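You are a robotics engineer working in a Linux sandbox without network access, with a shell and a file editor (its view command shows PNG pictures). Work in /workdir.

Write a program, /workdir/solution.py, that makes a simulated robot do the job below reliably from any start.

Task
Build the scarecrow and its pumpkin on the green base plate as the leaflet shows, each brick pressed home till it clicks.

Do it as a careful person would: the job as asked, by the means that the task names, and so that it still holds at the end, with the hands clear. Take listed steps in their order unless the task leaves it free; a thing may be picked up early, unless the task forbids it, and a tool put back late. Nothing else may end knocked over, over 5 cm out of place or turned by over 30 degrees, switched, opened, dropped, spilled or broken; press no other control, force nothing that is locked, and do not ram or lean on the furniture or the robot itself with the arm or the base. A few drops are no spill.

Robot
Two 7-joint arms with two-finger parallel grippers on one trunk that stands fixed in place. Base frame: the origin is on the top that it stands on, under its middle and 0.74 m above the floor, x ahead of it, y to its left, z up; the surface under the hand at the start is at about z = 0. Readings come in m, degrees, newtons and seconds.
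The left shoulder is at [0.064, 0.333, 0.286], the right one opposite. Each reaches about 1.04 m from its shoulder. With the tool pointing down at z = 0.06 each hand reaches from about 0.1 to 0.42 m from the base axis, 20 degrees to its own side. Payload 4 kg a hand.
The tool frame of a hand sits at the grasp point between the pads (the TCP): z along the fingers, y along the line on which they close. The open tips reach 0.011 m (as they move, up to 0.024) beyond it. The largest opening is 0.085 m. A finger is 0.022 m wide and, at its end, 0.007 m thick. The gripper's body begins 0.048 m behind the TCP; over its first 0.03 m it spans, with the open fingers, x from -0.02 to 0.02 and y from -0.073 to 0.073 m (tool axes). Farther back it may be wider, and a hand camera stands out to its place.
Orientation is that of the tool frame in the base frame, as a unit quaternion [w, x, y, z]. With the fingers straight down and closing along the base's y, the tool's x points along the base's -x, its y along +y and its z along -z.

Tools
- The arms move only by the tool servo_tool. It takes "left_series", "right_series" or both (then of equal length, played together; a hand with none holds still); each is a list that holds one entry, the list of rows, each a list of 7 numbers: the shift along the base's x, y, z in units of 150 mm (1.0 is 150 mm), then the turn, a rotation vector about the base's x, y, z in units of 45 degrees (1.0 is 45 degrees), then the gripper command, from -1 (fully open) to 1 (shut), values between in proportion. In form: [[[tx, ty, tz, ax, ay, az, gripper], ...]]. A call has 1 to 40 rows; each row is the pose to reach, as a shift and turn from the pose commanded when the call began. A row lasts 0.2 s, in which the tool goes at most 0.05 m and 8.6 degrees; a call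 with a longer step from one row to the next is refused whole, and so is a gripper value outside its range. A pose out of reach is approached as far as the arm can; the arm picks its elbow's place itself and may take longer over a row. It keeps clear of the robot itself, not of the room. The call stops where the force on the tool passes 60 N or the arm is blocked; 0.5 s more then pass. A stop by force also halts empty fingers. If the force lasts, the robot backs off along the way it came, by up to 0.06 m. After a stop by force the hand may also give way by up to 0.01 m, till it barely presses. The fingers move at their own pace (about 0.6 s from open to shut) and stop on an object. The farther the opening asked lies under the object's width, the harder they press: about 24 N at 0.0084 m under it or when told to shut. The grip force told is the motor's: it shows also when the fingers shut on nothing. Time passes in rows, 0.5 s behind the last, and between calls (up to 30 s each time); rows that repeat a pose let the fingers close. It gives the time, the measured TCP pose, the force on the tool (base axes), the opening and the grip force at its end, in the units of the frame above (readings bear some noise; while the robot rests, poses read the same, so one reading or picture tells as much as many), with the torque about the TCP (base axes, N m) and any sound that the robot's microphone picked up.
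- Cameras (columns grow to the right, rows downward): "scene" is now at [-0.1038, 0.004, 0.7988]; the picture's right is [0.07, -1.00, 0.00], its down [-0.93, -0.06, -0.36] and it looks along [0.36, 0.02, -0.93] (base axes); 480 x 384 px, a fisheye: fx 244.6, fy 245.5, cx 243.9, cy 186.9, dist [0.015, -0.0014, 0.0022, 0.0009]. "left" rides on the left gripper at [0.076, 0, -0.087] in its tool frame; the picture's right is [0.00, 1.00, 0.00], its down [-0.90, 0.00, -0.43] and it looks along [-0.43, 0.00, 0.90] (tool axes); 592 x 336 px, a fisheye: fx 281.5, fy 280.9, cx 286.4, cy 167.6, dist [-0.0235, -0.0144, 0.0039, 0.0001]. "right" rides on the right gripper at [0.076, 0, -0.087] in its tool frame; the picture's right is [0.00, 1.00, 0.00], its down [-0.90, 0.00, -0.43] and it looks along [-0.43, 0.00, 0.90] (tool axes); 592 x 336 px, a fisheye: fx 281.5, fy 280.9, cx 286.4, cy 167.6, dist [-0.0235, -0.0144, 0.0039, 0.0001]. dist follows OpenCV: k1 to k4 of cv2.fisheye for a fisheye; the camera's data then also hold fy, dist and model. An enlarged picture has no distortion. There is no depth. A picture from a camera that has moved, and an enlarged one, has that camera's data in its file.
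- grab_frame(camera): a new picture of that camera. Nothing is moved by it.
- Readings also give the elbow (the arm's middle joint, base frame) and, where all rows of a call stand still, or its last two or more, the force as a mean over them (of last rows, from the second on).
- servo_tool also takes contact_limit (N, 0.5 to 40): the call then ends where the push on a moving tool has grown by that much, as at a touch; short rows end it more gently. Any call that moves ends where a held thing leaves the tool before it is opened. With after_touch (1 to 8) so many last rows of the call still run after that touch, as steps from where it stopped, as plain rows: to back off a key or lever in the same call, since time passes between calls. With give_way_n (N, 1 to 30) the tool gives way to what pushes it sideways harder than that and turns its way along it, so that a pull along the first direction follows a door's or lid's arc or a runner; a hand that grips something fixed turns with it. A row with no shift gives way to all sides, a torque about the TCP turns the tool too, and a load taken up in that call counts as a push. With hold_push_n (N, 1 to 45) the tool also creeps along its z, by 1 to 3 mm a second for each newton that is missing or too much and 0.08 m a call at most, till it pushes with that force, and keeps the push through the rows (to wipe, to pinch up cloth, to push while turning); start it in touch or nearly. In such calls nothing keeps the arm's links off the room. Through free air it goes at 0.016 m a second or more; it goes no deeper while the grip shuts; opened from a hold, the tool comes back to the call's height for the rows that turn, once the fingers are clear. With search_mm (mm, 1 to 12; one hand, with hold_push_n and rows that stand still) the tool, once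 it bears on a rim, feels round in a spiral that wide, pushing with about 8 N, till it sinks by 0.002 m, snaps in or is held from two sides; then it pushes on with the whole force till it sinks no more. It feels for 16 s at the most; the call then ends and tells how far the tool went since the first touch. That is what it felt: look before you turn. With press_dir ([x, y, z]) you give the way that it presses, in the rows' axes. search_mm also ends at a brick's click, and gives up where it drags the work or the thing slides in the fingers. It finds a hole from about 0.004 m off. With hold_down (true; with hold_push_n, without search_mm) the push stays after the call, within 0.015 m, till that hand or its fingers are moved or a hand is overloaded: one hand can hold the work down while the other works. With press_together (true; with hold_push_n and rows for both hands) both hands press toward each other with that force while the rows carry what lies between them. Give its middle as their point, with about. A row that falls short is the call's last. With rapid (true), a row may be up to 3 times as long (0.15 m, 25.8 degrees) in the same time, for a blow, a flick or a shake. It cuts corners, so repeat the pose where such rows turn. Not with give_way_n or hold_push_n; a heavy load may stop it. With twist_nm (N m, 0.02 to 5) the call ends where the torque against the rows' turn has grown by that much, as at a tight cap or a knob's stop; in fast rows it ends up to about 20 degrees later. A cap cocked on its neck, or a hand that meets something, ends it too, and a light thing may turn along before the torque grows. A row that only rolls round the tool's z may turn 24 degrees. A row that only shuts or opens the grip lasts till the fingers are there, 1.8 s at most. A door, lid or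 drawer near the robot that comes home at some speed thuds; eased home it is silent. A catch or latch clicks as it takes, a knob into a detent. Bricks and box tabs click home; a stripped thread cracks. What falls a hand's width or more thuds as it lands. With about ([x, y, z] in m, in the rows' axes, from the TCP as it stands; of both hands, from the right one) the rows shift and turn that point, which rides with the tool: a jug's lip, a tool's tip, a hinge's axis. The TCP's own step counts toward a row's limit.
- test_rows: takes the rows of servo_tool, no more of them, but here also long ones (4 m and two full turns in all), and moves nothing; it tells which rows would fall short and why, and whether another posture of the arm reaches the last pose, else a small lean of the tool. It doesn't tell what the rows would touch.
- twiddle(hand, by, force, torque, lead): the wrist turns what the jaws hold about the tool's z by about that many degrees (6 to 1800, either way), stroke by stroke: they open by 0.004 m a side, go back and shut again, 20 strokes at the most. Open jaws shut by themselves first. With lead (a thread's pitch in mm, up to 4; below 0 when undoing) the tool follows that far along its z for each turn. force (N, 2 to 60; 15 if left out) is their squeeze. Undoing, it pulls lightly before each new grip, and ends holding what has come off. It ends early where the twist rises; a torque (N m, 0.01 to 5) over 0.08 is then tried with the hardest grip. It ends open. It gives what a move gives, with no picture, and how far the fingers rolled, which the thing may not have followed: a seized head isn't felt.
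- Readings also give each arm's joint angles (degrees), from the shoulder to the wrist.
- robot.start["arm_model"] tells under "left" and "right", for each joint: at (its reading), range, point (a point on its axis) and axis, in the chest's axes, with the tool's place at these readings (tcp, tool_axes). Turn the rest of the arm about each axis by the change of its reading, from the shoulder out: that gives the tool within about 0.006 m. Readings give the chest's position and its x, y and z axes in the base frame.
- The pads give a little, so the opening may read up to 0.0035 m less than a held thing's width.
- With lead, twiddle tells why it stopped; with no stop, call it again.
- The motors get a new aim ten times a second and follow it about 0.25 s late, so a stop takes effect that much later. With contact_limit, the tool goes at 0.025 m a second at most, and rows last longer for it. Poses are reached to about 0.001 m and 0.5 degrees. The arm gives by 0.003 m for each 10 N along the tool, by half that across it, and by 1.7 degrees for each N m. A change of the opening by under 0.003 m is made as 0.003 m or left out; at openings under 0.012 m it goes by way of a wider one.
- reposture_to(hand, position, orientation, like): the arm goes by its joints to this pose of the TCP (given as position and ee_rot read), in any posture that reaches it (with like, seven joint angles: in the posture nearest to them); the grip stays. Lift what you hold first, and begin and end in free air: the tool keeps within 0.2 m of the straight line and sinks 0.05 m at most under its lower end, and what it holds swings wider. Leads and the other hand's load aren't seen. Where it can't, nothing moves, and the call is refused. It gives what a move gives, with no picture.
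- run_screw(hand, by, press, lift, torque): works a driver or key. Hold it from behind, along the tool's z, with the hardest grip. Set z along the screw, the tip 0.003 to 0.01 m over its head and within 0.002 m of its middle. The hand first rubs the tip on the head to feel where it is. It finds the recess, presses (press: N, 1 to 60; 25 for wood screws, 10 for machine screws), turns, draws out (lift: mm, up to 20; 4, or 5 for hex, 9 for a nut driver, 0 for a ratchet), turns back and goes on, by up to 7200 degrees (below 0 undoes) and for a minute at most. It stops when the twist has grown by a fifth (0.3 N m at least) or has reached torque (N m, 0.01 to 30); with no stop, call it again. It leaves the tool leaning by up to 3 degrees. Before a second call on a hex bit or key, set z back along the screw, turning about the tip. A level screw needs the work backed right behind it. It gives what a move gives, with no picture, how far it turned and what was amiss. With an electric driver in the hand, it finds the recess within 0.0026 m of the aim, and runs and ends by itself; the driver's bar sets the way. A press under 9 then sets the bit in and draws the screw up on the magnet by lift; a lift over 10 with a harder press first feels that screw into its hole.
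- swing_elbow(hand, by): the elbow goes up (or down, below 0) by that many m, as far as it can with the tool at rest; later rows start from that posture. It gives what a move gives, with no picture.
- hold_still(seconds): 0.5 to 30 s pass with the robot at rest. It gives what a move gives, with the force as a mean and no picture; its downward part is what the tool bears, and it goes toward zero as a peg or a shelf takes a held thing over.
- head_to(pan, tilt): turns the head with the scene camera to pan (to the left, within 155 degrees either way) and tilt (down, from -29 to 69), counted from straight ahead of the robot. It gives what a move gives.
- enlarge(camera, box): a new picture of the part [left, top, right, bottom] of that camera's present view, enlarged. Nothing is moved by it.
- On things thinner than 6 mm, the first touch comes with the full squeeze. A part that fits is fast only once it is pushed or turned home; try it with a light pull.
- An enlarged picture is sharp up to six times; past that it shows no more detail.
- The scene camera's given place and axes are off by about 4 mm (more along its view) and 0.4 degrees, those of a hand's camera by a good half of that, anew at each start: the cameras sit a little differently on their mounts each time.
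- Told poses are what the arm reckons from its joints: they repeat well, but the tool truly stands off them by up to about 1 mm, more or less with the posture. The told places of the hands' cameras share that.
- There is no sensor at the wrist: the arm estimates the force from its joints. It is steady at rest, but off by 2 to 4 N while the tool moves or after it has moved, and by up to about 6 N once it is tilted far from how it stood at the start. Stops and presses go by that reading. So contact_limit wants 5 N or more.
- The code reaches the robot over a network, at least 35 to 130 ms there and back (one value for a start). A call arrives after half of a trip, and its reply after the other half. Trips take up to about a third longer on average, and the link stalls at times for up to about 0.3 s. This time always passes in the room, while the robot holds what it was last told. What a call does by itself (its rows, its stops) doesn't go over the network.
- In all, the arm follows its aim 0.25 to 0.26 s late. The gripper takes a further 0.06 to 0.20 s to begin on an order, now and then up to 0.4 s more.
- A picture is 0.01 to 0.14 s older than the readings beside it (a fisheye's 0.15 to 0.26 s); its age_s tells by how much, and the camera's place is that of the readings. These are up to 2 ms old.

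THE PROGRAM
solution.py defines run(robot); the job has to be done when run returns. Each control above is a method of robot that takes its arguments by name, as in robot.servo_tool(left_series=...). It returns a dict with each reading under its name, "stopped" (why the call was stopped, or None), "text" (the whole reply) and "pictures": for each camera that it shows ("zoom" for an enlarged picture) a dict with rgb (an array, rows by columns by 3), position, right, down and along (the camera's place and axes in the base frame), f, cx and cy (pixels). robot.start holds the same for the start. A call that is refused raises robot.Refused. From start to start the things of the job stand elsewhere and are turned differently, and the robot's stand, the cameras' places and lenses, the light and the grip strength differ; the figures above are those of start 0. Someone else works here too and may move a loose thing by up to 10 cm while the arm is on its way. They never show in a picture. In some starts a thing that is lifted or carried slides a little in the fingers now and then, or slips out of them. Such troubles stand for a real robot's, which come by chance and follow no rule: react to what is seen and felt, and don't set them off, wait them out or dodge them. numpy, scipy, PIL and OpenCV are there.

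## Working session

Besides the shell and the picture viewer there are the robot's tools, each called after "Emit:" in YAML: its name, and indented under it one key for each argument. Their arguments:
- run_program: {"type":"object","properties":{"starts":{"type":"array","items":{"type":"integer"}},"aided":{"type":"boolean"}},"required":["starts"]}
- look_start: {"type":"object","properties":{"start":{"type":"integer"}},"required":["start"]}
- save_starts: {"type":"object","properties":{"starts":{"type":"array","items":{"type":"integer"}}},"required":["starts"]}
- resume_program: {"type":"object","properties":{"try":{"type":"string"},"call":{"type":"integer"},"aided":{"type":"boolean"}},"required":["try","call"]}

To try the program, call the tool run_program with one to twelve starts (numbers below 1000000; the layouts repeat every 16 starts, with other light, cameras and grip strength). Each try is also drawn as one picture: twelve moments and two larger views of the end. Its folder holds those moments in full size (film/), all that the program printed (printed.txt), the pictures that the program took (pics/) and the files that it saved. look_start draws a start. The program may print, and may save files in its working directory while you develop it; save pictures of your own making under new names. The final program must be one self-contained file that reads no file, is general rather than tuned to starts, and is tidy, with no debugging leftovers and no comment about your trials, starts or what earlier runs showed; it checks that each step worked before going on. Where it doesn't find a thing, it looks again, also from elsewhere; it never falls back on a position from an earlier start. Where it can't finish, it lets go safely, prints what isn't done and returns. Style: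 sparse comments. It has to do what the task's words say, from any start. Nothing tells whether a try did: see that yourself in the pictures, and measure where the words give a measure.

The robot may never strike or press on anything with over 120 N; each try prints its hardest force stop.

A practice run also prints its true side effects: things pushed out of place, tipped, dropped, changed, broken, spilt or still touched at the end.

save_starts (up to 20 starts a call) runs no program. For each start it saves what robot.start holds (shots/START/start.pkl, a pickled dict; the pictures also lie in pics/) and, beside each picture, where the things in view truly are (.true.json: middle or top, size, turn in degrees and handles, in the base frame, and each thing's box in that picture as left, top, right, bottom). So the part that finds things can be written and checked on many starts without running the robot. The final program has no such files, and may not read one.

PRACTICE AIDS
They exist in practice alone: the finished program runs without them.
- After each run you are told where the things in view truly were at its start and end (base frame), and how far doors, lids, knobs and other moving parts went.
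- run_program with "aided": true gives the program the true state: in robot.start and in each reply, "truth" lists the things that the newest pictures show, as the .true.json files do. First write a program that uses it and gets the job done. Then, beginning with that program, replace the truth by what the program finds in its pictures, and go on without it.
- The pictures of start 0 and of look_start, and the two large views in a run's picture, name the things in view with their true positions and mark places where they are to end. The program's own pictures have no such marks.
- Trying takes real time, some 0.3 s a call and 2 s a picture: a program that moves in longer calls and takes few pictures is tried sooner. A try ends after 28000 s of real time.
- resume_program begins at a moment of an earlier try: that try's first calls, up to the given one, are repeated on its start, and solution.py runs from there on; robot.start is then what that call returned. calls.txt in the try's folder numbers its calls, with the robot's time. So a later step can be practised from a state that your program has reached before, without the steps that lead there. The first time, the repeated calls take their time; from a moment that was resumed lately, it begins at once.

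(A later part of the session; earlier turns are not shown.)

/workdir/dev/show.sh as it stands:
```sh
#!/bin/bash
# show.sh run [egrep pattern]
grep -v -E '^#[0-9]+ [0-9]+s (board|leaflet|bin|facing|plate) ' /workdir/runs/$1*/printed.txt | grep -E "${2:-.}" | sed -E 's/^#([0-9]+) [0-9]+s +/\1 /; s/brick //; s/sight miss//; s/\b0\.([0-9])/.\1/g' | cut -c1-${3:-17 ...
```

```bash
cd /workdir && dev/show.sh 016_start1 'press|!!|>|  off' | head -30 | cut -c1-150; echo; dev/show.sh 016_start3 'press|!!|>|sight miss|off' | awk '$1>215 && $1<492' | cut -c1-135
```

```text
17 plan right brown 2x3 [253 -426 19] -> left boot cost 1.15 tilt 10.00 w 47
27 plan right brown 2x3 [257 -421 19] -> left boot cost .72 tilt 10.00 w 47
33 plan right brown 2x3 [254 -419 19] -> left boot cost .75 tilt 10.28 w 47
47 off [-.28 .88 4.95 .03 .31 -.41]
52 press .0:0 .7:3 .8:8 .8:17 1.0:18 1.0:25 | side [1.40 .10] moved [.20 .00] 
57 off [.22 .04 4.50 .29 -.10 -.05]
64 press .0:0 1.1:-1 1.6:5 1.9:10 2.2:14 4.5:12 4.6:18 4.8:23 | side [1.10 -.90] moved [.30 .40] CLICK
75 plan right brown 2x3 [188 -556 8.70] -> right boot cost 1.35 tilt .63 w 63
81 plan right brown 2x3 [188 -556 9.61] -> right boot cost 1.41 tilt .05 w 63
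95 off [.46 .96 5.92 -.26 .01 -.26]
99 press .0:0 1.6:2 1.6:8 1.7:13 1.7:20 | side [-2.80 .10] moved [.30 -.30] 
104 off [.14 .57 4.89 .00 -.34 .02]
110 press .0:0 1.1:2 1.3:8 1.4:10 2.9:13 4.0:15 4.2:20 | side [-.90 1.20] moved [-.10 -.20] CLICK
114 plan right blue 2x2 [440 49 15] -> left leg cost .29 tilt 19.38 w 47
120 plan right blue 2x2 [444 49 14] -> left leg cost .35 tilt 19.99 w 47
134 off [.19 -.46 5.17 .31 .55 .37]
139 press .0:0 1.9:0 2.3:5 2.8:8 4.4:8 5.6:9 | side [.70 -.40] moved [-.30 .30] CLICK
143 plan right blue 2x2 [378 48 19] -> right leg cost .17 tilt .00 w 47
149 plan right blue 2x2 [377 48 19] -> right leg cost .21 tilt .30 w 47
163 off [.20 -1.03 4.74 .12 -.28 .30]
167 press .0:0 .1:5 .2:11 2.7:8 4.1:8 | side [-.40 1.60] moved [-.90 .40] CLICK
171 plan right blue 2x6 [437 -58 12] -> hips cost .27 tilt 11.91 w 47
177 plan right blue 2x6 [436 -59 18] -> hips cost .31 tilt 10.14 w 47
191 off [.21 .00 5.33 .32 .03 -.07]
196 press .0:0 1.7:2 1.9:6 2.1:11 2.2:16 2.4:21 | side [.30 -1.30] moved [.20 -.20] 
214 press .0:0 1.9:0 4.1:0 5.5:0 5.6:5 5.6:10 5.6:16 6.6:20 7.7:22 7.8:26 8.0:31 8.4:34 | side [2.40 -.90] moved [.00 -.10] CLICK
215 plan right red 2x4 [311 -382 18] -> chest cost .46 tilt .97 w 47
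221 plan right red 2x4 [312 -381 18] -> chest cost .50 tilt .07 w 47
235 off [-.42 .24 5.10 -.06 .29 .24]
240 press .0:0 1.5:1 1.7:5 1.9:10 2.0:16 2.2:22 | side [-.90 -1.00] moved [.10 -.20] 

218 off [-.71 -.78 4.89 .02 -.10 .20]
222 press .0:0 .5:5 .5:7 .8:12 .8:19 | side [-1.50 -.10] moved [.40 .00] 
223  [-.05 -1.07 4.28 .20 -.04 .10] slid [.00 .10] plate [.40 .10] sup [.80 .85] .84 [.86 .80]
227 off [-.20 .48 4.88 -.28 -.02 .10]
233 press .0:0 .9:2 1.3:5 1.4:10 1.4:14 1.6:18 1.8:23 | side [.40 .30] moved [.00 -.20] 
234  [.11 .10 2.92 -.34 -.52 -.01] slid [.10 .20] plate [.20 .10] sup [.79 .86] .83 [.85 .80]
252 press .0:0 1.8:-1 3.9:-0 5.5:2 5.6:7 5.6:12 5.6:16 5.7:18 6.1:21 7.3:24 7.5:28 7.6:31 8.2:34 | side [2.70 .40] moved [.00 .00] CLIC
253 plan left red 2x8 [309 353 19] -> arms cost 1.48 tilt 10.00 w 38
259 plan left red 2x8 [310 352 18] -> arms cost 1.79 tilt 9.95 w 38
262 > F [.30 1.20 .40] z 45.20 w 38.90 ["stopped in row 6 (left hand): the force on the tool changed by as much as was asked; the comma
263 !! the fingers met something at the red 2x8 brick
263 plan left red 2x8 [310 352 18] -> arms cost 1.78 tilt 9.95 w 38
266 plan left red 2x8 [310 352 18] -> arms cost 1.70 tilt 9.94 w 38
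269 > F [.30 .40 1.40] z 44.80 w 38.90 ["stopped in row 6 (left hand): the force on the tool changed by as much as was asked; the comma
270 !! the fingers met something at the red 2x8 brick
270 plan left red 2x8 [310 352 18] -> arms cost 1.70 tilt 9.94 w 38
273 plan left red 2x8 [310 352 18] -> arms cost 1.67 tilt 9.92 w 38
281  [-.50 1.71 40 -2.24 -.48 -.26] slid [3.70 .50] plate [.70 1.80] sup [.86 .88] .83 [.94 .85]
284  [.56 -1.14 12 .96 .36 .25] slid [.00 .10] plate [.30 .90] sup [.89 .89] .84 [.92 .83]
287 off [.01 .21 4.75 -.53 .37 .33]
293 press .0:0 1.2:3 1.1:6 1.2:11 1.5:16 1.6:19 1.7:24 | side [-.30 1.00] moved [-.10 -.10] 
294  [-.76 -.84 3.97 -.27 -.57 .50] slid [.20 1.10] plate [.80 .80] sup [.86 .87] .86 [.94 .84]
298 off [.31 -.93 4.74 -.00 .09 .19]
303 press .0:0 .5:3 .5:7 .9:15 .9:18 1.0:24 | side [-1.10 .20] moved [-1.70 .40] 
304  [-.58 -.86 4.00 -.37 -.43 .17] slid [.10 .40] plate [.20 .10] sup [.84 .86] .88 [.94 .82]
308 off [-.04 -.20 4.78 -.01 -.23 -.26]
313 press .0:0 .6:4 .6:6 .7:10 .7:15 .8:24 | side [-3.00 2.20] moved [.20 .10] 
314  [.88 -.58 3.66 -.75 -.24 -.38] slid [.20 .60] plate [.50 .20] sup [.87 .87] .90 [.94 .84]
318 off [-.10 .06 6.15 -.14 .11 .27]
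323 press .0:0 .0:3 .0:9 .1:11 .2:18 .2:23 | side [-.10 2.10] moved [-.10 .10] 
324  [-.47 -.11 3.78 -.33 -.56 .19] slid [2.40 .30] plate [.30 .30] sup [.73 .86] .84 [.92 .86]
344 press .0:0 2.0:-2 2.4:2 2.5:10 2.5:12 2.6:16 2.7:22 2.7:26 2.8:30 2.9:35 2.9:40 2.9:43 3.0:49 3.0:54 | side [-.90 .50] moved [-.20 
345 plan left yellow 2x2 [440 73 13] -> left hand cost .06 tilt 19.01 w 47
353 plan left yellow 2x2 [440 72 16] -> left hand cost .09 tilt 17.50 w 47
361  [-.79 1.02 45 .65 -2.10 -.17] slid [.40 1.30] plate [.60 1.10] sup [.88 .70] .89 [.71 .64]
364  [.03 -.48 12 .09 .30 -.27] slid [.00 .20] plate [.40 .10] sup [.86 .74] .89 [.63 .65]
367 off [.26 -.24 7.67 -.01 .19 .10]
372 press .0:0 .0:6 5.5:-1 7.3:-4 9.0:-1 10.2:-0 | side [-5.20 -2.90] moved [-2.60 .40] 
373  [2.90 1.76 -1.02 .72 4.38 -.63] slid [1.70 4.30] plate [.80 .60] sup [.67 .41] .73 [.64 .61]
386 press .0:0 1.6:1 3.6:-2 5.8:0 7.3:1 8.6:3 10.3:6 12.5:4 | side [-1.70 -1.60] moved [-3.70 .80] 
387 plan left yellow 2x2 [256 357 18] -> right hand cost .89 tilt 17.86 w 47
393 plan left yellow 2x2 [254 357 19] -> right hand cost .96 tilt 18.11 w 47
401  [.68 -1.59 48 -1.42 -.52 -.01] slid [1.00 1.60] plate [1.00 .20] sup [.95 .77] .84 [.69 .68]
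404  [-.39 .25 12 .24 -.28 -.03] slid [.00 .10] plate [.20 .10] sup [.95 .76] .82 [.70 .71]
407 off [.66 -.37 7.11 .05 -.10 -.05]
415 press .0:0 4.0:-5 5.1:-3 6.5:-0 6.8:3 7.3:6 7.3:11 7.3:16 7.4:20 | side [-.20 -.90] moved [.40 .40] 
416  [-.03 1.65 -.01 .46 -.12 -.08] slid [.00 .20] plate [.80 .30] sup [.94 .75] .82 [.73 .74]
432 press .0:0 1.7:0 3.7:1 4.6:3 4.9:6 5.2:10 6.3:11 6.8:13 7.9:12 10.0:12 12.0:13 | side [6.20 -2.50] moved [12 -5.80] 
433 plan left orange round [154 386 9.60] -> head cost 1.57 tilt 32.00 w 47
441 plan left orange round [156 386 10] -> head cost 1.58 tilt 31.96 w 47
449  [.08 -.30 47 1.15 1.29 .95] slid [.20 1.10] plate [1.70 .80] sup [.77 .62] .52 [.41 .49]
452  [-.22 .10 12 .36 -.07 .27] slid [.10 .50] plate [.40 .30] sup [.80 .60] .59 [.48 .57]
455 off [.45 .45 5.85 .05 -.05 .03]
458 press .0:0 .3:3 1.4:6 3.3:6 | side [.90 -1.70] moved [-.60 .10] CLICK
459  [-.21 .09 2.95 -1.39 .43 -.23] slid [.10 1.20] plate [.50 .60] sup [.77 .60] .57 [.48 .65]
462 plan left black 2x4 plate [339 -70 12] -> brim cost .22 tilt .00 w 47
468 plan left black 2x4 plate [338 -71 12] -> brim cost .23 tilt .12 w 47
476  [-.49 -.16 45 -.17 .23 -.03] slid [.70 .30] plate [.40 .20] sup [.86 .72] .83 [.68 .62]
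479  [-1.29 -.57 12 -.03 .15 .03] slid [.00 .00] plate [.40 .20] sup [.89 .69] .85 [.63 .58]
482 off [.16 -.22 6.85 -.06 .18 .03]
488 press .0:0 .0:5 .2:9 .3:14 .8:17 3.1:17 3.5:20 | side [-1.20 .30] moved [-.50 1.90] CLICK
489  [-.88 1.17 3.66 -1.05 .14 -.04] slid [.50 .80] plate [.50 .20] sup [.88 .66] .86 [.62 .65]
```

```bash
cd /workdir && ls && wc -l src/*.py dev/*.py && cat dev/build.sh dev/show.sh
```

```text
dev
pics
runs
shots
solution.py
src
start0
   283 src/10_base.py
    59 src/15_hand.py
   145 src/20_vision.py
   174 src/25_finding.py
    68 src/27_things.py
   282 src/30_motion.py
    96 src/40_world.py
   232 src/50_planning.py
   300 src/60_crew.py
   210 src/70_job.py
    77 dev/common.py
    41 dev/debug.py
    26 dev/probe2.py
    61 dev/probe_lib.py
    21 dev/probe_stiff.py
     7 dev/probe_survey.py
    19 dev/t_survey.py
  2101 total
#!/bin/bash
# build.sh final -> solution.py without #D lines; build.sh [extra files] -> debug build
cd /workdir
if [ "$1" = final ]; then cat src/*.py | grep -v '#D$' > solution.py; else cat src/*.py dev/debug.py "$@" > solution.py; fi
python3 -m py_compile solution.py && rm -rf __pycache__ && wc -l solution.py
#!/bin/bash
# show.sh run [egrep pattern]
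grep -v -E '^#[0-9]+ [0-9]+s (board|leaflet|bin|facing|plate) ' /workdir/runs/$1*/printed.txt | grep -E "${2:-.}" | sed -E 's/^#([0-9]+) [0-9]+s +/\1 /; s/brick //; s/sight miss//; s/\b0\.([0-9])/.\1/g' | cut -c1-${3:-170}
```

```bash
cd /workdir && cat src/10_base.py src/15_hand.py src/20_vision.py
```

```text
"""Builds the brick scarecrow and its pumpkin on the green base plate."""
import contextlib
import functools
import itertools

import cv2
import numpy as np
from numpy.lib.stride_tricks import sliding_window_view
from scipy.optimize import least_squares
from scipy.spatial.transform import Rotation

PITCH = 0.016
BRICK_HEIGHT = 0.0192
PLATE_HEIGHT = 0.0064
STUD_HEIGHT = 0.0042
STUD_RADIUS = 0.0047
HOLE_RADIUS = 0.00285
PLAY = 0.00028
WALL = 0.0016
BOARD_SIZE = (0.66, 0.21, 0.009)
BIN_SIZE = (0.23, 0.21, 0.075)
LEAFLET_WIDTH, LEAFLET_HEIGHT, LEAFLET_RUN = 0.42, 0.265, 0.153
X, Y, Z = np.eye(3)


class Trouble(Exception):
    """A step did not work; the caller may try another way."""


class NoWay(Trouble):
    """An arm cannot get somewhere; nothing has moved."""


class Missing(Trouble):
    """A thing is not where it was taken to be."""


# ---------------------------------------------------------------- poses

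def unit(v):
    return v / np.maximum(np.linalg.norm(v, axis=-1, keepdims=True), 1e-12)


def rotation(vector):
    return cv2.Rodrigues(np.asarray(vector, float))[0]


def rotation_vector(matrix):
    return Rotation.from_matrix(matrix[:3, :3]).as_rotvec()


def pose(position=(0, 0, 0), matrix=None):
    result = np.eye(4)
    result[:3, 3] = position
    if matrix is not None:
        result[:3, :3] = matrix
    return result


def shift(x=0.0, y=0.0, z=0.0):
    return pose((x, y, z))


def turn(axis, degrees):
    return pose(matrix=rotation(axis * np.radians(degrees)))


def inverse(frame):
    return pose(-frame[:3, :3].T @ frame[:3, 3], frame[:3, :3].T)


def apply(frame, points):
    return np.asarray(points) @ frame[:3, :3].T + frame[:3, 3]


def difference(a, b):
    """Shift and rotation vector that lead from pose b to pose a."""
    return np.r_[a[:3, 3] - b[:3, 3], rotation_vector(a[:3, :3] @ b[:3, :3].T)]


def moved(frame, step):
    return pose(frame[:3, 3] + step[:3], rotation(step[3:]) @ frame[:3, :3])


def gap(a, b):
    """Distance in m and angle in degrees between two poses."""
    step = difference(a, b)
    return np.linalg.norm(step[:3]), np.degrees(np.linalg.norm(step[3:]))


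def apart(a, b):
    """The level distance between two points."""
    return np.linalg.norm((a - b)[..., :2], axis=-1)


def heading(frame):
    return np.degrees(np.arctan2(frame[1, 0], frame[0, 0]))


def lean(frame):
    return np.degrees(np.arccos(np.clip(frame[2, 2], -1, 1)))


def level(frame, z):
    return shift(frame[0, 3], frame[1, 3], z) @ turn(Z, heading(frame))


def wrap(degrees):
    return (degrees + 180) % 360 - 180


# ---------------------------------------------------------------- shapes

class Solid:
    """A box, or a cylinder along its z, about the origin of a frame."""

    def __init__(self, frame, half, cylinder=False):
        self.frame, self.half, self.cylinder = frame, np.asarray(half, float), cylinder

    def placed(self, frame):
        return Solid(frame @ self.frame, self.half, self.cylinder)

    def grown(self, by):
        return Solid(self.frame, self.half + by, self.cylinder)

    def local(self, points):
        return (points - self.frame[:3, 3]) @ self.frame[:3, :3]

    def distance(self, points):
        p = np.abs(self.local(points))
        if self.cylinder:
            d = np.stack([np.hypot(p[..., 0], p[..., 1]) - self.half[0], p[..., 2] - self.half[2]], -1)
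        else:
            d = p - self.half
        return np.linalg.norm(np.maximum(d, 0), axis=-1) + np.minimum(d.max(-1), 0)

    def hides(self, points, eye):
        p = self.local(points)
        ray = self.local(eye) - p
        ray[np.abs(ray) < 1e-9] = 1e-9
        a, b = (-self.half - p) / ray, (self.half - p) / ray
        enter, leave = np.minimum(a, b).max(1), np.maximum(a, b).min(1)
        if self.cylinder:
            square = (ray[:, :2] ** 2).sum(1)
            nearest = -(p[:, :2] * ray[:, :2]).sum(1) / square
            spread = nearest ** 2 - ((p[:, :2] ** 2).sum(1) - self.half[0] ** 2) / square
            spread = np.sqrt(np.maximum(spread, 0))
            enter, leave = np.maximum(enter, nearest - spread), np.minimum(leave, nearest + spread)
        return (enter < leave) & (leave > 0) & (enter < 1)

    def corners(self):
        if self.cylinder:
            angles = np.radians(np.arange(0, 360, 30))
            signs = [(np.cos(a), np.sin(a), z) for a in angles for z in (-1, 1)]
        else:
            signs = list(itertools.product((-1, 1), repeat=3))
        return apply(self.frame, np.array(signs) * self.half)

    def surface(self, step):
        grids = [np.linspace(-1, 1, int(np.ceil(2 * h / step)) + 1) for h in self.half]
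        p = np.stack(np.meshgrid(*grids), -1).reshape(-1, 3)
        p = p[np.abs(p).max(1) > 0.999]
        if self.cylinder:
            p[:, :2] = unit(p[:, :2]) * np.abs(p[:, :2]).max(1, keepdims=True)
        return apply(self.frame, p * self.half)


def block(xs, ys, zs, cylinder=False):
    spans = np.array([xs, ys, zs], float)
    return Solid(pose(spans.mean(1)), np.abs(spans[:, 1] - spans[:, 0]) / 2, cylinder)


def rod(a, b, radius):
    a, b = np.array(a, float), np.array(b, float)
    along = unit(b - a)
    side = unit(np.cross(along, np.eye(3)[np.abs(along).argmin()]))
    frame = pose((a + b) / 2, np.c_[side, np.cross(along, side), along])
    return Solid(frame, (radius, radius, np.linalg.norm(b - a) / 2), cylinder=True)


def disc(point, radius):
    """Points round a point on the table."""
    return circle(np.array(point, float), radius, 12, EDGE)[:, :3]


def hidden(points, eye, solids):
    result = np.zeros(len(points), bool)
    for solid in solids:
        result |= solid.hides(points, eye)
    return result


EDGE, HOLE, STUD, FLANK, INSIDE = range(5)


def line(a, b, step, sort=EDGE):
    """Samples of an edge: rows of point, direction and sort."""
    a, b = np.array(a, float), np.array(b, float)
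    count = max(2, int(round(np.linalg.norm(b - a) / step)))
    points = a + (b - a) * ((np.arange(count) + 0.5) / count)[:, None]
    return np.c_[points, np.tile(unit(b - a), (count, 1)), np.full(count, sort)]


def polygon(corners, step, sort=EDGE):
    return np.vstack([line(a, b, step, sort) for a, b in zip(corners, np.roll(corners, -1, 0))])


def circle(centre, radius, count, sort):
    angles = (np.arange(count) + 0.5) * 2 * np.pi / count
    c, s, zero = np.cos(angles), np.sin(angles), np.zeros(count)
    return np.c_[centre + radius * np.c_[c, s, zero], -s, c, zero, np.full(count, sort)]


def rectangle(a, b, z):
    return np.array([(a, b, z), (-a, b, z), (-a, -b, z), (a, -b, z)])


class Shape:
    """Edges that show in pictures, and the solids that can hide them."""

    def __init__(self, edges, solids):
        self.edges, self.solids = edges, solids

    def seen_from(self, eye):
        edges = self.edges
        keep = ~hidden(edges[:, :3], eye, [s.grown(-0.00015) for s in self.solids])
        flank = edges[:, 6] == FLANK
        if flank.any():
            points = edges[flank, :3]
            keep[flank] = np.abs((unit(points * [1, 1, 0]) * unit((eye - points) * [1, 1, 0])).sum(1)) < 0.09
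        return edges[keep]

    def placed(self, frame):
        edges = self.edges[self.edges[:, 6] != FLANK]
        edges = np.c_[apply(frame, edges[:, :3]), edges[:, 3:6] @ frame[:3, :3].T, edges[:, 6]]
        return Shape(edges, [s.placed(frame) for s in self.solids])


class Kind:
    """A sort of brick. Its frame lies in the middle of its top face, x along its length."""

    def __init__(self, name, colour, length, width=2, height=BRICK_HEIGHT, cylinder=False):
        self.name, self.colour, self.height, self.cylinder = name, colour, height, cylinder
        self.a, self.b = length * PITCH / 2 - PLAY, width * PITCH / 2 - PLAY
        self.turns = (0, 90, 180, 270) if length == width else (0, 180)
        self.body = block((-self.a, self.a), (-self.b, self.b), (-height, 0), cylinder)
        self.hull = block((-self.a, self.a), (-self.b, self.b), (-height, STUD_HEIGHT), cylinder)
        self.studs = np.array([((i - (length - 1) / 2) * PITCH, (j - (width - 1) / 2) * PITCH, STUD_HEIGHT)
                               for i in range(length) for j in range(width)])
        self.radius = np.hypot(self.a, self.b)
        self.skin = self.hull.surface(0.008)
        rims = [circle(s, HOLE_RADIUS, 14, HOLE) for s in self.studs]
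        rims += [circle(s, STUD_RADIUS, 14, STUD) for s in self.studs]
        self.shape = Shape(np.vstack([self.outline(0.0015)] + rims), [self.body])
        self.sketch = Shape(self.outline(0.003 + self.a / 25), [self.body])

    def outline(self, step):
        a, b, h = self.a, self.b, self.height
        if self.cylinder:
            count = int(2 * np.pi * a / step)
            parts = [circle(Z * z, a, count, EDGE) for z in (0, -h)]
            parts += [line(p, p - Z * h, step, FLANK) for p in circle(Z * 0, a, 36, EDGE)[:, :3]]
        else:
            parts = [polygon(rectangle(a, b, z), step) for z in (0, -h)]
            parts += [line(p, p - Z * h, step) for p in rectangle(a, b, 0)]
        return np.vstack(parts)

    def nearest_twin(self, frame, wanted):
        """The pose of the same brick, by its symmetry, that is closest to the wanted one."""
        return min((frame @ turn(Z, t) for t in self.turns), key=lambda f: gap(f, wanted)[1])


BASE = Kind("green base plate", "green", 8, 6, PLATE_HEIGHT)
FOOT = Kind("brown 2x3 brick", "brown", 3)
LEG = Kind("blue 2x2 brick", "blue", 2)
HIPS = Kind("blue 2x6 brick", "blue", 6)
CHEST = Kind("red 2x4 brick", "red", 4)
ARMS = Kind("red 2x8 brick", "red", 8)
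HAND = Kind("yellow 2x2 brick", "yellow", 2)
ROUND = Kind("orange round brick", "orange", 2, cylinder=True)
BRIM = Kind("black 2x4 plate", "black", 4, height=PLATE_HEIGHT)
HAT = Kind("black 2x2 brick", "black", 2)
KINDS = (BASE, FOOT, LEG, HIPS, CHEST, ARMS, HAND, ROUND, BRIM, HAT)


# ---------------------------------------------------------------- the hand

FULL_OPENING = 0.085
WRIST_DEPTH = 0.3095
DOWN = turn(Y, 180)
CAMERA_MOUNT = pose((0.0757, 0, -0.087), np.array([Y, (-0.9026, 0, -0.4305), (-0.4305, 0, 0.9026)]).T)
HAND_BODY = [block((-0.0375, 0.0375), (-0.0375, 0.0375), (-0.142, -0.07), cylinder=True),
             block((-0.047, 0.047), (-0.047, 0.047), (-0.35, -0.142), cylinder=True),
             block((-0.056, -0.03), (-0.019, 0.019), (-0.135, -0.073)),
             block((0.03, 0.097), (-0.03, 0.03), (-0.135, -0.075)),
             block((0.03, 0.085), (-0.05, 0.05), (-0.18, -0.115))]


def tip_reach(opening):
    """How far the finger tips stand beyond the TCP."""
    return np.sqrt(0.0575 ** 2 - (0.037 - (FULL_OPENING - opening) / 2) ** 2) - 0.033


def finger_solids(opening):
    y, tip = opening / 2, tip_reach(opening)
    solids = []
    for s in (-1, 1):
        solids += [block((-0.011, 0.011), (s * y, s * (y + 0.0075)), (tip - 0.038, tip)),
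                   block((-0.014, 0.014), (s * y, s * (y + 0.025)), (tip - 0.046, tip - 0.034)),
                   block((-0.02, 0.02), (s * y, s * (y + 0.036)), (-0.048, tip - 0.044))]
    return solids + [block((-0.02, 0.02), (-0.073, 0.073), (-0.095, -0.048))]


@functools.lru_cache(maxsize=64)
def hand_skin(opening):
    """Points on the hand's surface, in the tool frame."""
    solids = finger_solids(opening) + HAND_BODY
    return np.vstack([s.surface(np.clip(0.5 * np.sort(s.half)[1], 0.005, 0.024)) for s in solids])


def clearance(points, solids, enough=0.03):
    """The least distance from the points to the solids, looked into only up to what is enough."""
    least = enough
    low, high = points.min(0), points.max(0)
    for solid in solids:
        middle, extent = solid.frame[:3, 3], np.abs(solid.frame[:3, :3]) @ solid.half + least
        if least > 0 and (low < middle + extent).all() and (high > middle - extent).all():
            near = points[(np.abs(points - middle) < extent).all(1)]
            if len(near):
                least = min(least, solid.distance(near).min())
    return least


def swept(frames, points):
    return np.vstack([apply(frame, points) for frame in frames])


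def hand_room(tool, opening, solids):
    """The room round the finger tips; the rest of the hand counts as a little thicker than it is."""
    skin = hand_skin(opening)
    tips = skin[:, 2] > tip_reach(opening) - 0.03
    return min(clearance(apply(tool, skin[tips]), solids), clearance(apply(tool, skin[~tips]), solids) - 0.007)


# ---------------------------------------------------------------- pictures

class View:
    """A distortion-free picture with the pose of its camera."""

    def __init__(self, rgb, frame, f, cx, cy):
        self.rgb, self.frame, self.f, self.centre = rgb, frame, f, np.array([cx, cy])
        self.eye = frame[:3, 3]
        self.smooth = cv2.GaussianBlur(rgb.astype(np.float32), (0, 0), 0.8)
        self.screens, self.white = [], None
        self.blank = np.zeros(rgb.shape[:2], bool)

    def project(self, points):
        p = (points - self.eye) @ self.frame[:3, :3]
        return self.f * p[..., :2] / np.maximum(p[..., 2:], 1e-3) + self.centre

    def rays(self, pixels):
        flat = (np.asarray(pixels, float) - self.centre) / self.f
        return np.concatenate([flat, np.ones_like(flat[..., :1])], -1) @ self.frame[:3, :3].T

    def on_plane(self, pixels, z):
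        rays = self.rays(pixels)
        return self.eye + rays * (z - self.eye[2]) / np.minimum(rays[..., 2:], -1e-3)

    def contains(self, pixels, margin=2):
        return ((pixels > margin) & (pixels < np.array(self.rgb.shape[1::-1]) - 1 - margin)).all(-1)

    def shows(self, points):
        return self.contains(self.project(points)) & ~hidden(points, self.eye, self.screens)

    def grain(self, point):
        """Metres per pixel at a point."""
        return (point - self.eye) @ self.frame[:3, 2] / self.f

    def sample(self, image, pixels):
        pixels = pixels.astype(np.float32)
        return cv2.remap(image, pixels[..., 0], pixels[..., 1], cv2.INTER_LINEAR, borderMode=cv2.BORDER_REPLICATE)

    def patch(self, point, grain, half):
        """The view turned toward a point and resampled to a given grain."""
        along = unit(point - self.eye)
        right = unit(np.cross(self.frame[:3, 1], along))
        frame = pose(self.eye, np.c_[right, np.cross(along, right), along])
        f = np.linalg.norm(point - self.eye) / grain
        grid = (np.mgrid[-half:half + 1, -half:half + 1][::-1].transpose(1, 2, 0)) / f
        points = self.eye + np.dstack([grid, np.ones(grid.shape[:2])]) @ frame[:3, :3].T
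        source = self.rgb.astype(np.float32)
        if grain > 1.3 * self.grain(point):
            source = cv2.GaussianBlur(source, (0, 0), 0.4 * grain / self.grain(point))
        pixels = self.project(points)
        result = View(self.sample(source, pixels), frame, f, half, half)
        result.blank = ~self.contains(pixels, 0)
        result.screens, result.white = self.screens, self.white
        return result

    def covered(self):
        """The pixels that show nothing, or only a screen."""
        mask = self.blank.astype(np.uint8)
        for solid in self.screens:
            corners = solid.corners()
            if ((corners - self.eye) @ self.frame[:3, 2]).min() > 0.01:
                cv2.fillConvexPoly(mask, cv2.convexHull(np.round(self.project(corners)).astype(np.int32)), 1)
        return mask > 0

    def colours(self, points):
        return self.sample(self.smooth, self.project(points)[None])[0]


def camera_frame(picture):
    u, _, vt = np.linalg.svd(np.array([picture["right"], picture["down"], picture["along"]]).T)
    return pose(picture["position"], u @ vt)


def edge_offsets(view, frame, edges, reach):
    """For each edge sample: pixel, normal, offset to the best edge nearby, and that edge's clearness."""
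    points = apply(frame, edges[:, :3])
    pixels = view.project(points)
    along = view.project(points + edges[:, 3:6] @ frame[:3, :3].T * 1e-4) - pixels
    along = unit(along)
    normal = np.c_[along[:, 1], -along[:, 0]]
    steps = np.arange(-int(reach) - 3, int(reach) + 4)
    grid = pixels[:, None] + steps[:, None] * normal[:, None]
    strips = [view.sample(view.smooth, grid + side * along[:, None]) for side in (-1.2, 0, 1.2)]
    profile = sum(strips) / 3
    slope = (profile[:, 2:] - profile[:, :-2]) / 2
    across = np.linalg.norm(slope, axis=2)
    lengthwise = np.linalg.norm(strips[2] - strips[0], axis=2)[:, 1:-1] / 2.4
    clear = np.maximum(across - 1.2 * lengthwise, 0) / (np.linalg.norm(profile[:, 1:-1], axis=2) + 25)
    clear = clear ** 2 / (clear ** 2 + 0.014 ** 2)
    holes = edges[:, 6] == HOLE
    clear[holes] *= slope[holes].sum(2) < 0
    peak = (across[:, 1:-1] >= across[:, :-2]) & (across[:, 1:-1] > across[:, 2:])
    merit = peak * clear[:, 1:-1] * np.exp(-0.5 * (steps[2:-2] / (0.7 * reach)) ** 2)
    rows, best = np.arange(len(edges)), merit.argmax(1) + 1
    before, at, after = (across[rows, best + k] for k in (-1, 0, 1))
    offset = steps[1:-1][best] + 0.5 * (before - after) / np.minimum(before - 2 * at + after, -1e-6)
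    return pixels, normal, offset, clear[rows, best] * peak[rows, best - 1]


class Fit:
    """A shape's pose, brought onto the edges of a picture."""

    def __init__(self, view, shape, guess, slack, reach=0.002):
        self.view, self.shape, self.frame = view, shape, guess
        self.support = np.zeros(5)
        self.shown = 0.0
        grain = view.grain(guess[:3, 3])
        self.tight = max(0.7, 0.00015 / grain)
        stiffness = np.diag(1 / np.r_[slack[:3], np.radians(slack[3:])] ** 2)
        reach = max(reach / grain, 2.5)
        for span in np.r_[np.geomspace(reach, 2.5 * self.tight, 5), 2.5 * self.tight]:
            edges = self.visible_edges()
            if len(edges) < 20:
                return
            pixels, normal, offset, clear = edge_offsets(view, self.frame, edges, span)
            targets = pixels + normal * offset[:, None]
            weight = clear * np.where(edges[:, 6] == STUD, 0.3, 1.0)
            for scale in (0.6 * span, 0.35 * span, 0.25 * span):
                points = apply(self.frame, edges[:, :3])
                error = ((targets - view.project(points)) * normal).sum(1)
                depth = (points - view.eye) @ view.frame[:3, 2]
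                slant = -((pixels - view.centre) * normal).sum(1)
                pull = np.c_[view.f * normal, slant] / depth[:, None] @ view.frame[:3, :3].T
                jacobian = np.c_[pull, np.cross(points - self.frame[:3, 3], pull)]
                w = weight / (1 + (error / scale) ** 2) ** 2 / (3 * scale) ** 2
                self.information = jacobian.T @ (jacobian * w[:, None])
                force = jacobian.T @ (w * error) + stiffness @ difference(guess, self.frame)
                self.frame = moved(self.frame, np.linalg.solve(self.information + stiffness, force))
        self.measure()

    def visible_edges(self):
        edges = self.shape.seen_from(apply(inverse(self.frame), self.view.eye))
        shown = self.view.shows(apply(self.frame, edges[:, :3]))
        self.shown = shown.mean()
        return edges[shown]

    def measure(self):
        edges = self.visible_edges()
        if len(edges) >= 20:
            _, _, offset, clear = edge_offsets(self.view, self.frame, edges, 2.5 * self.tight)
            hit = clear * np.exp(-0.5 * (offset / (1.3 * self.tight)) ** 2)
            sorts = np.where(edges[:, 6] == FLANK, EDGE, edges[:, 6])
            self.support = np.array([hit[sorts == s].sum() / max((sorts == s).sum(), 8) for s in range(5)])
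```

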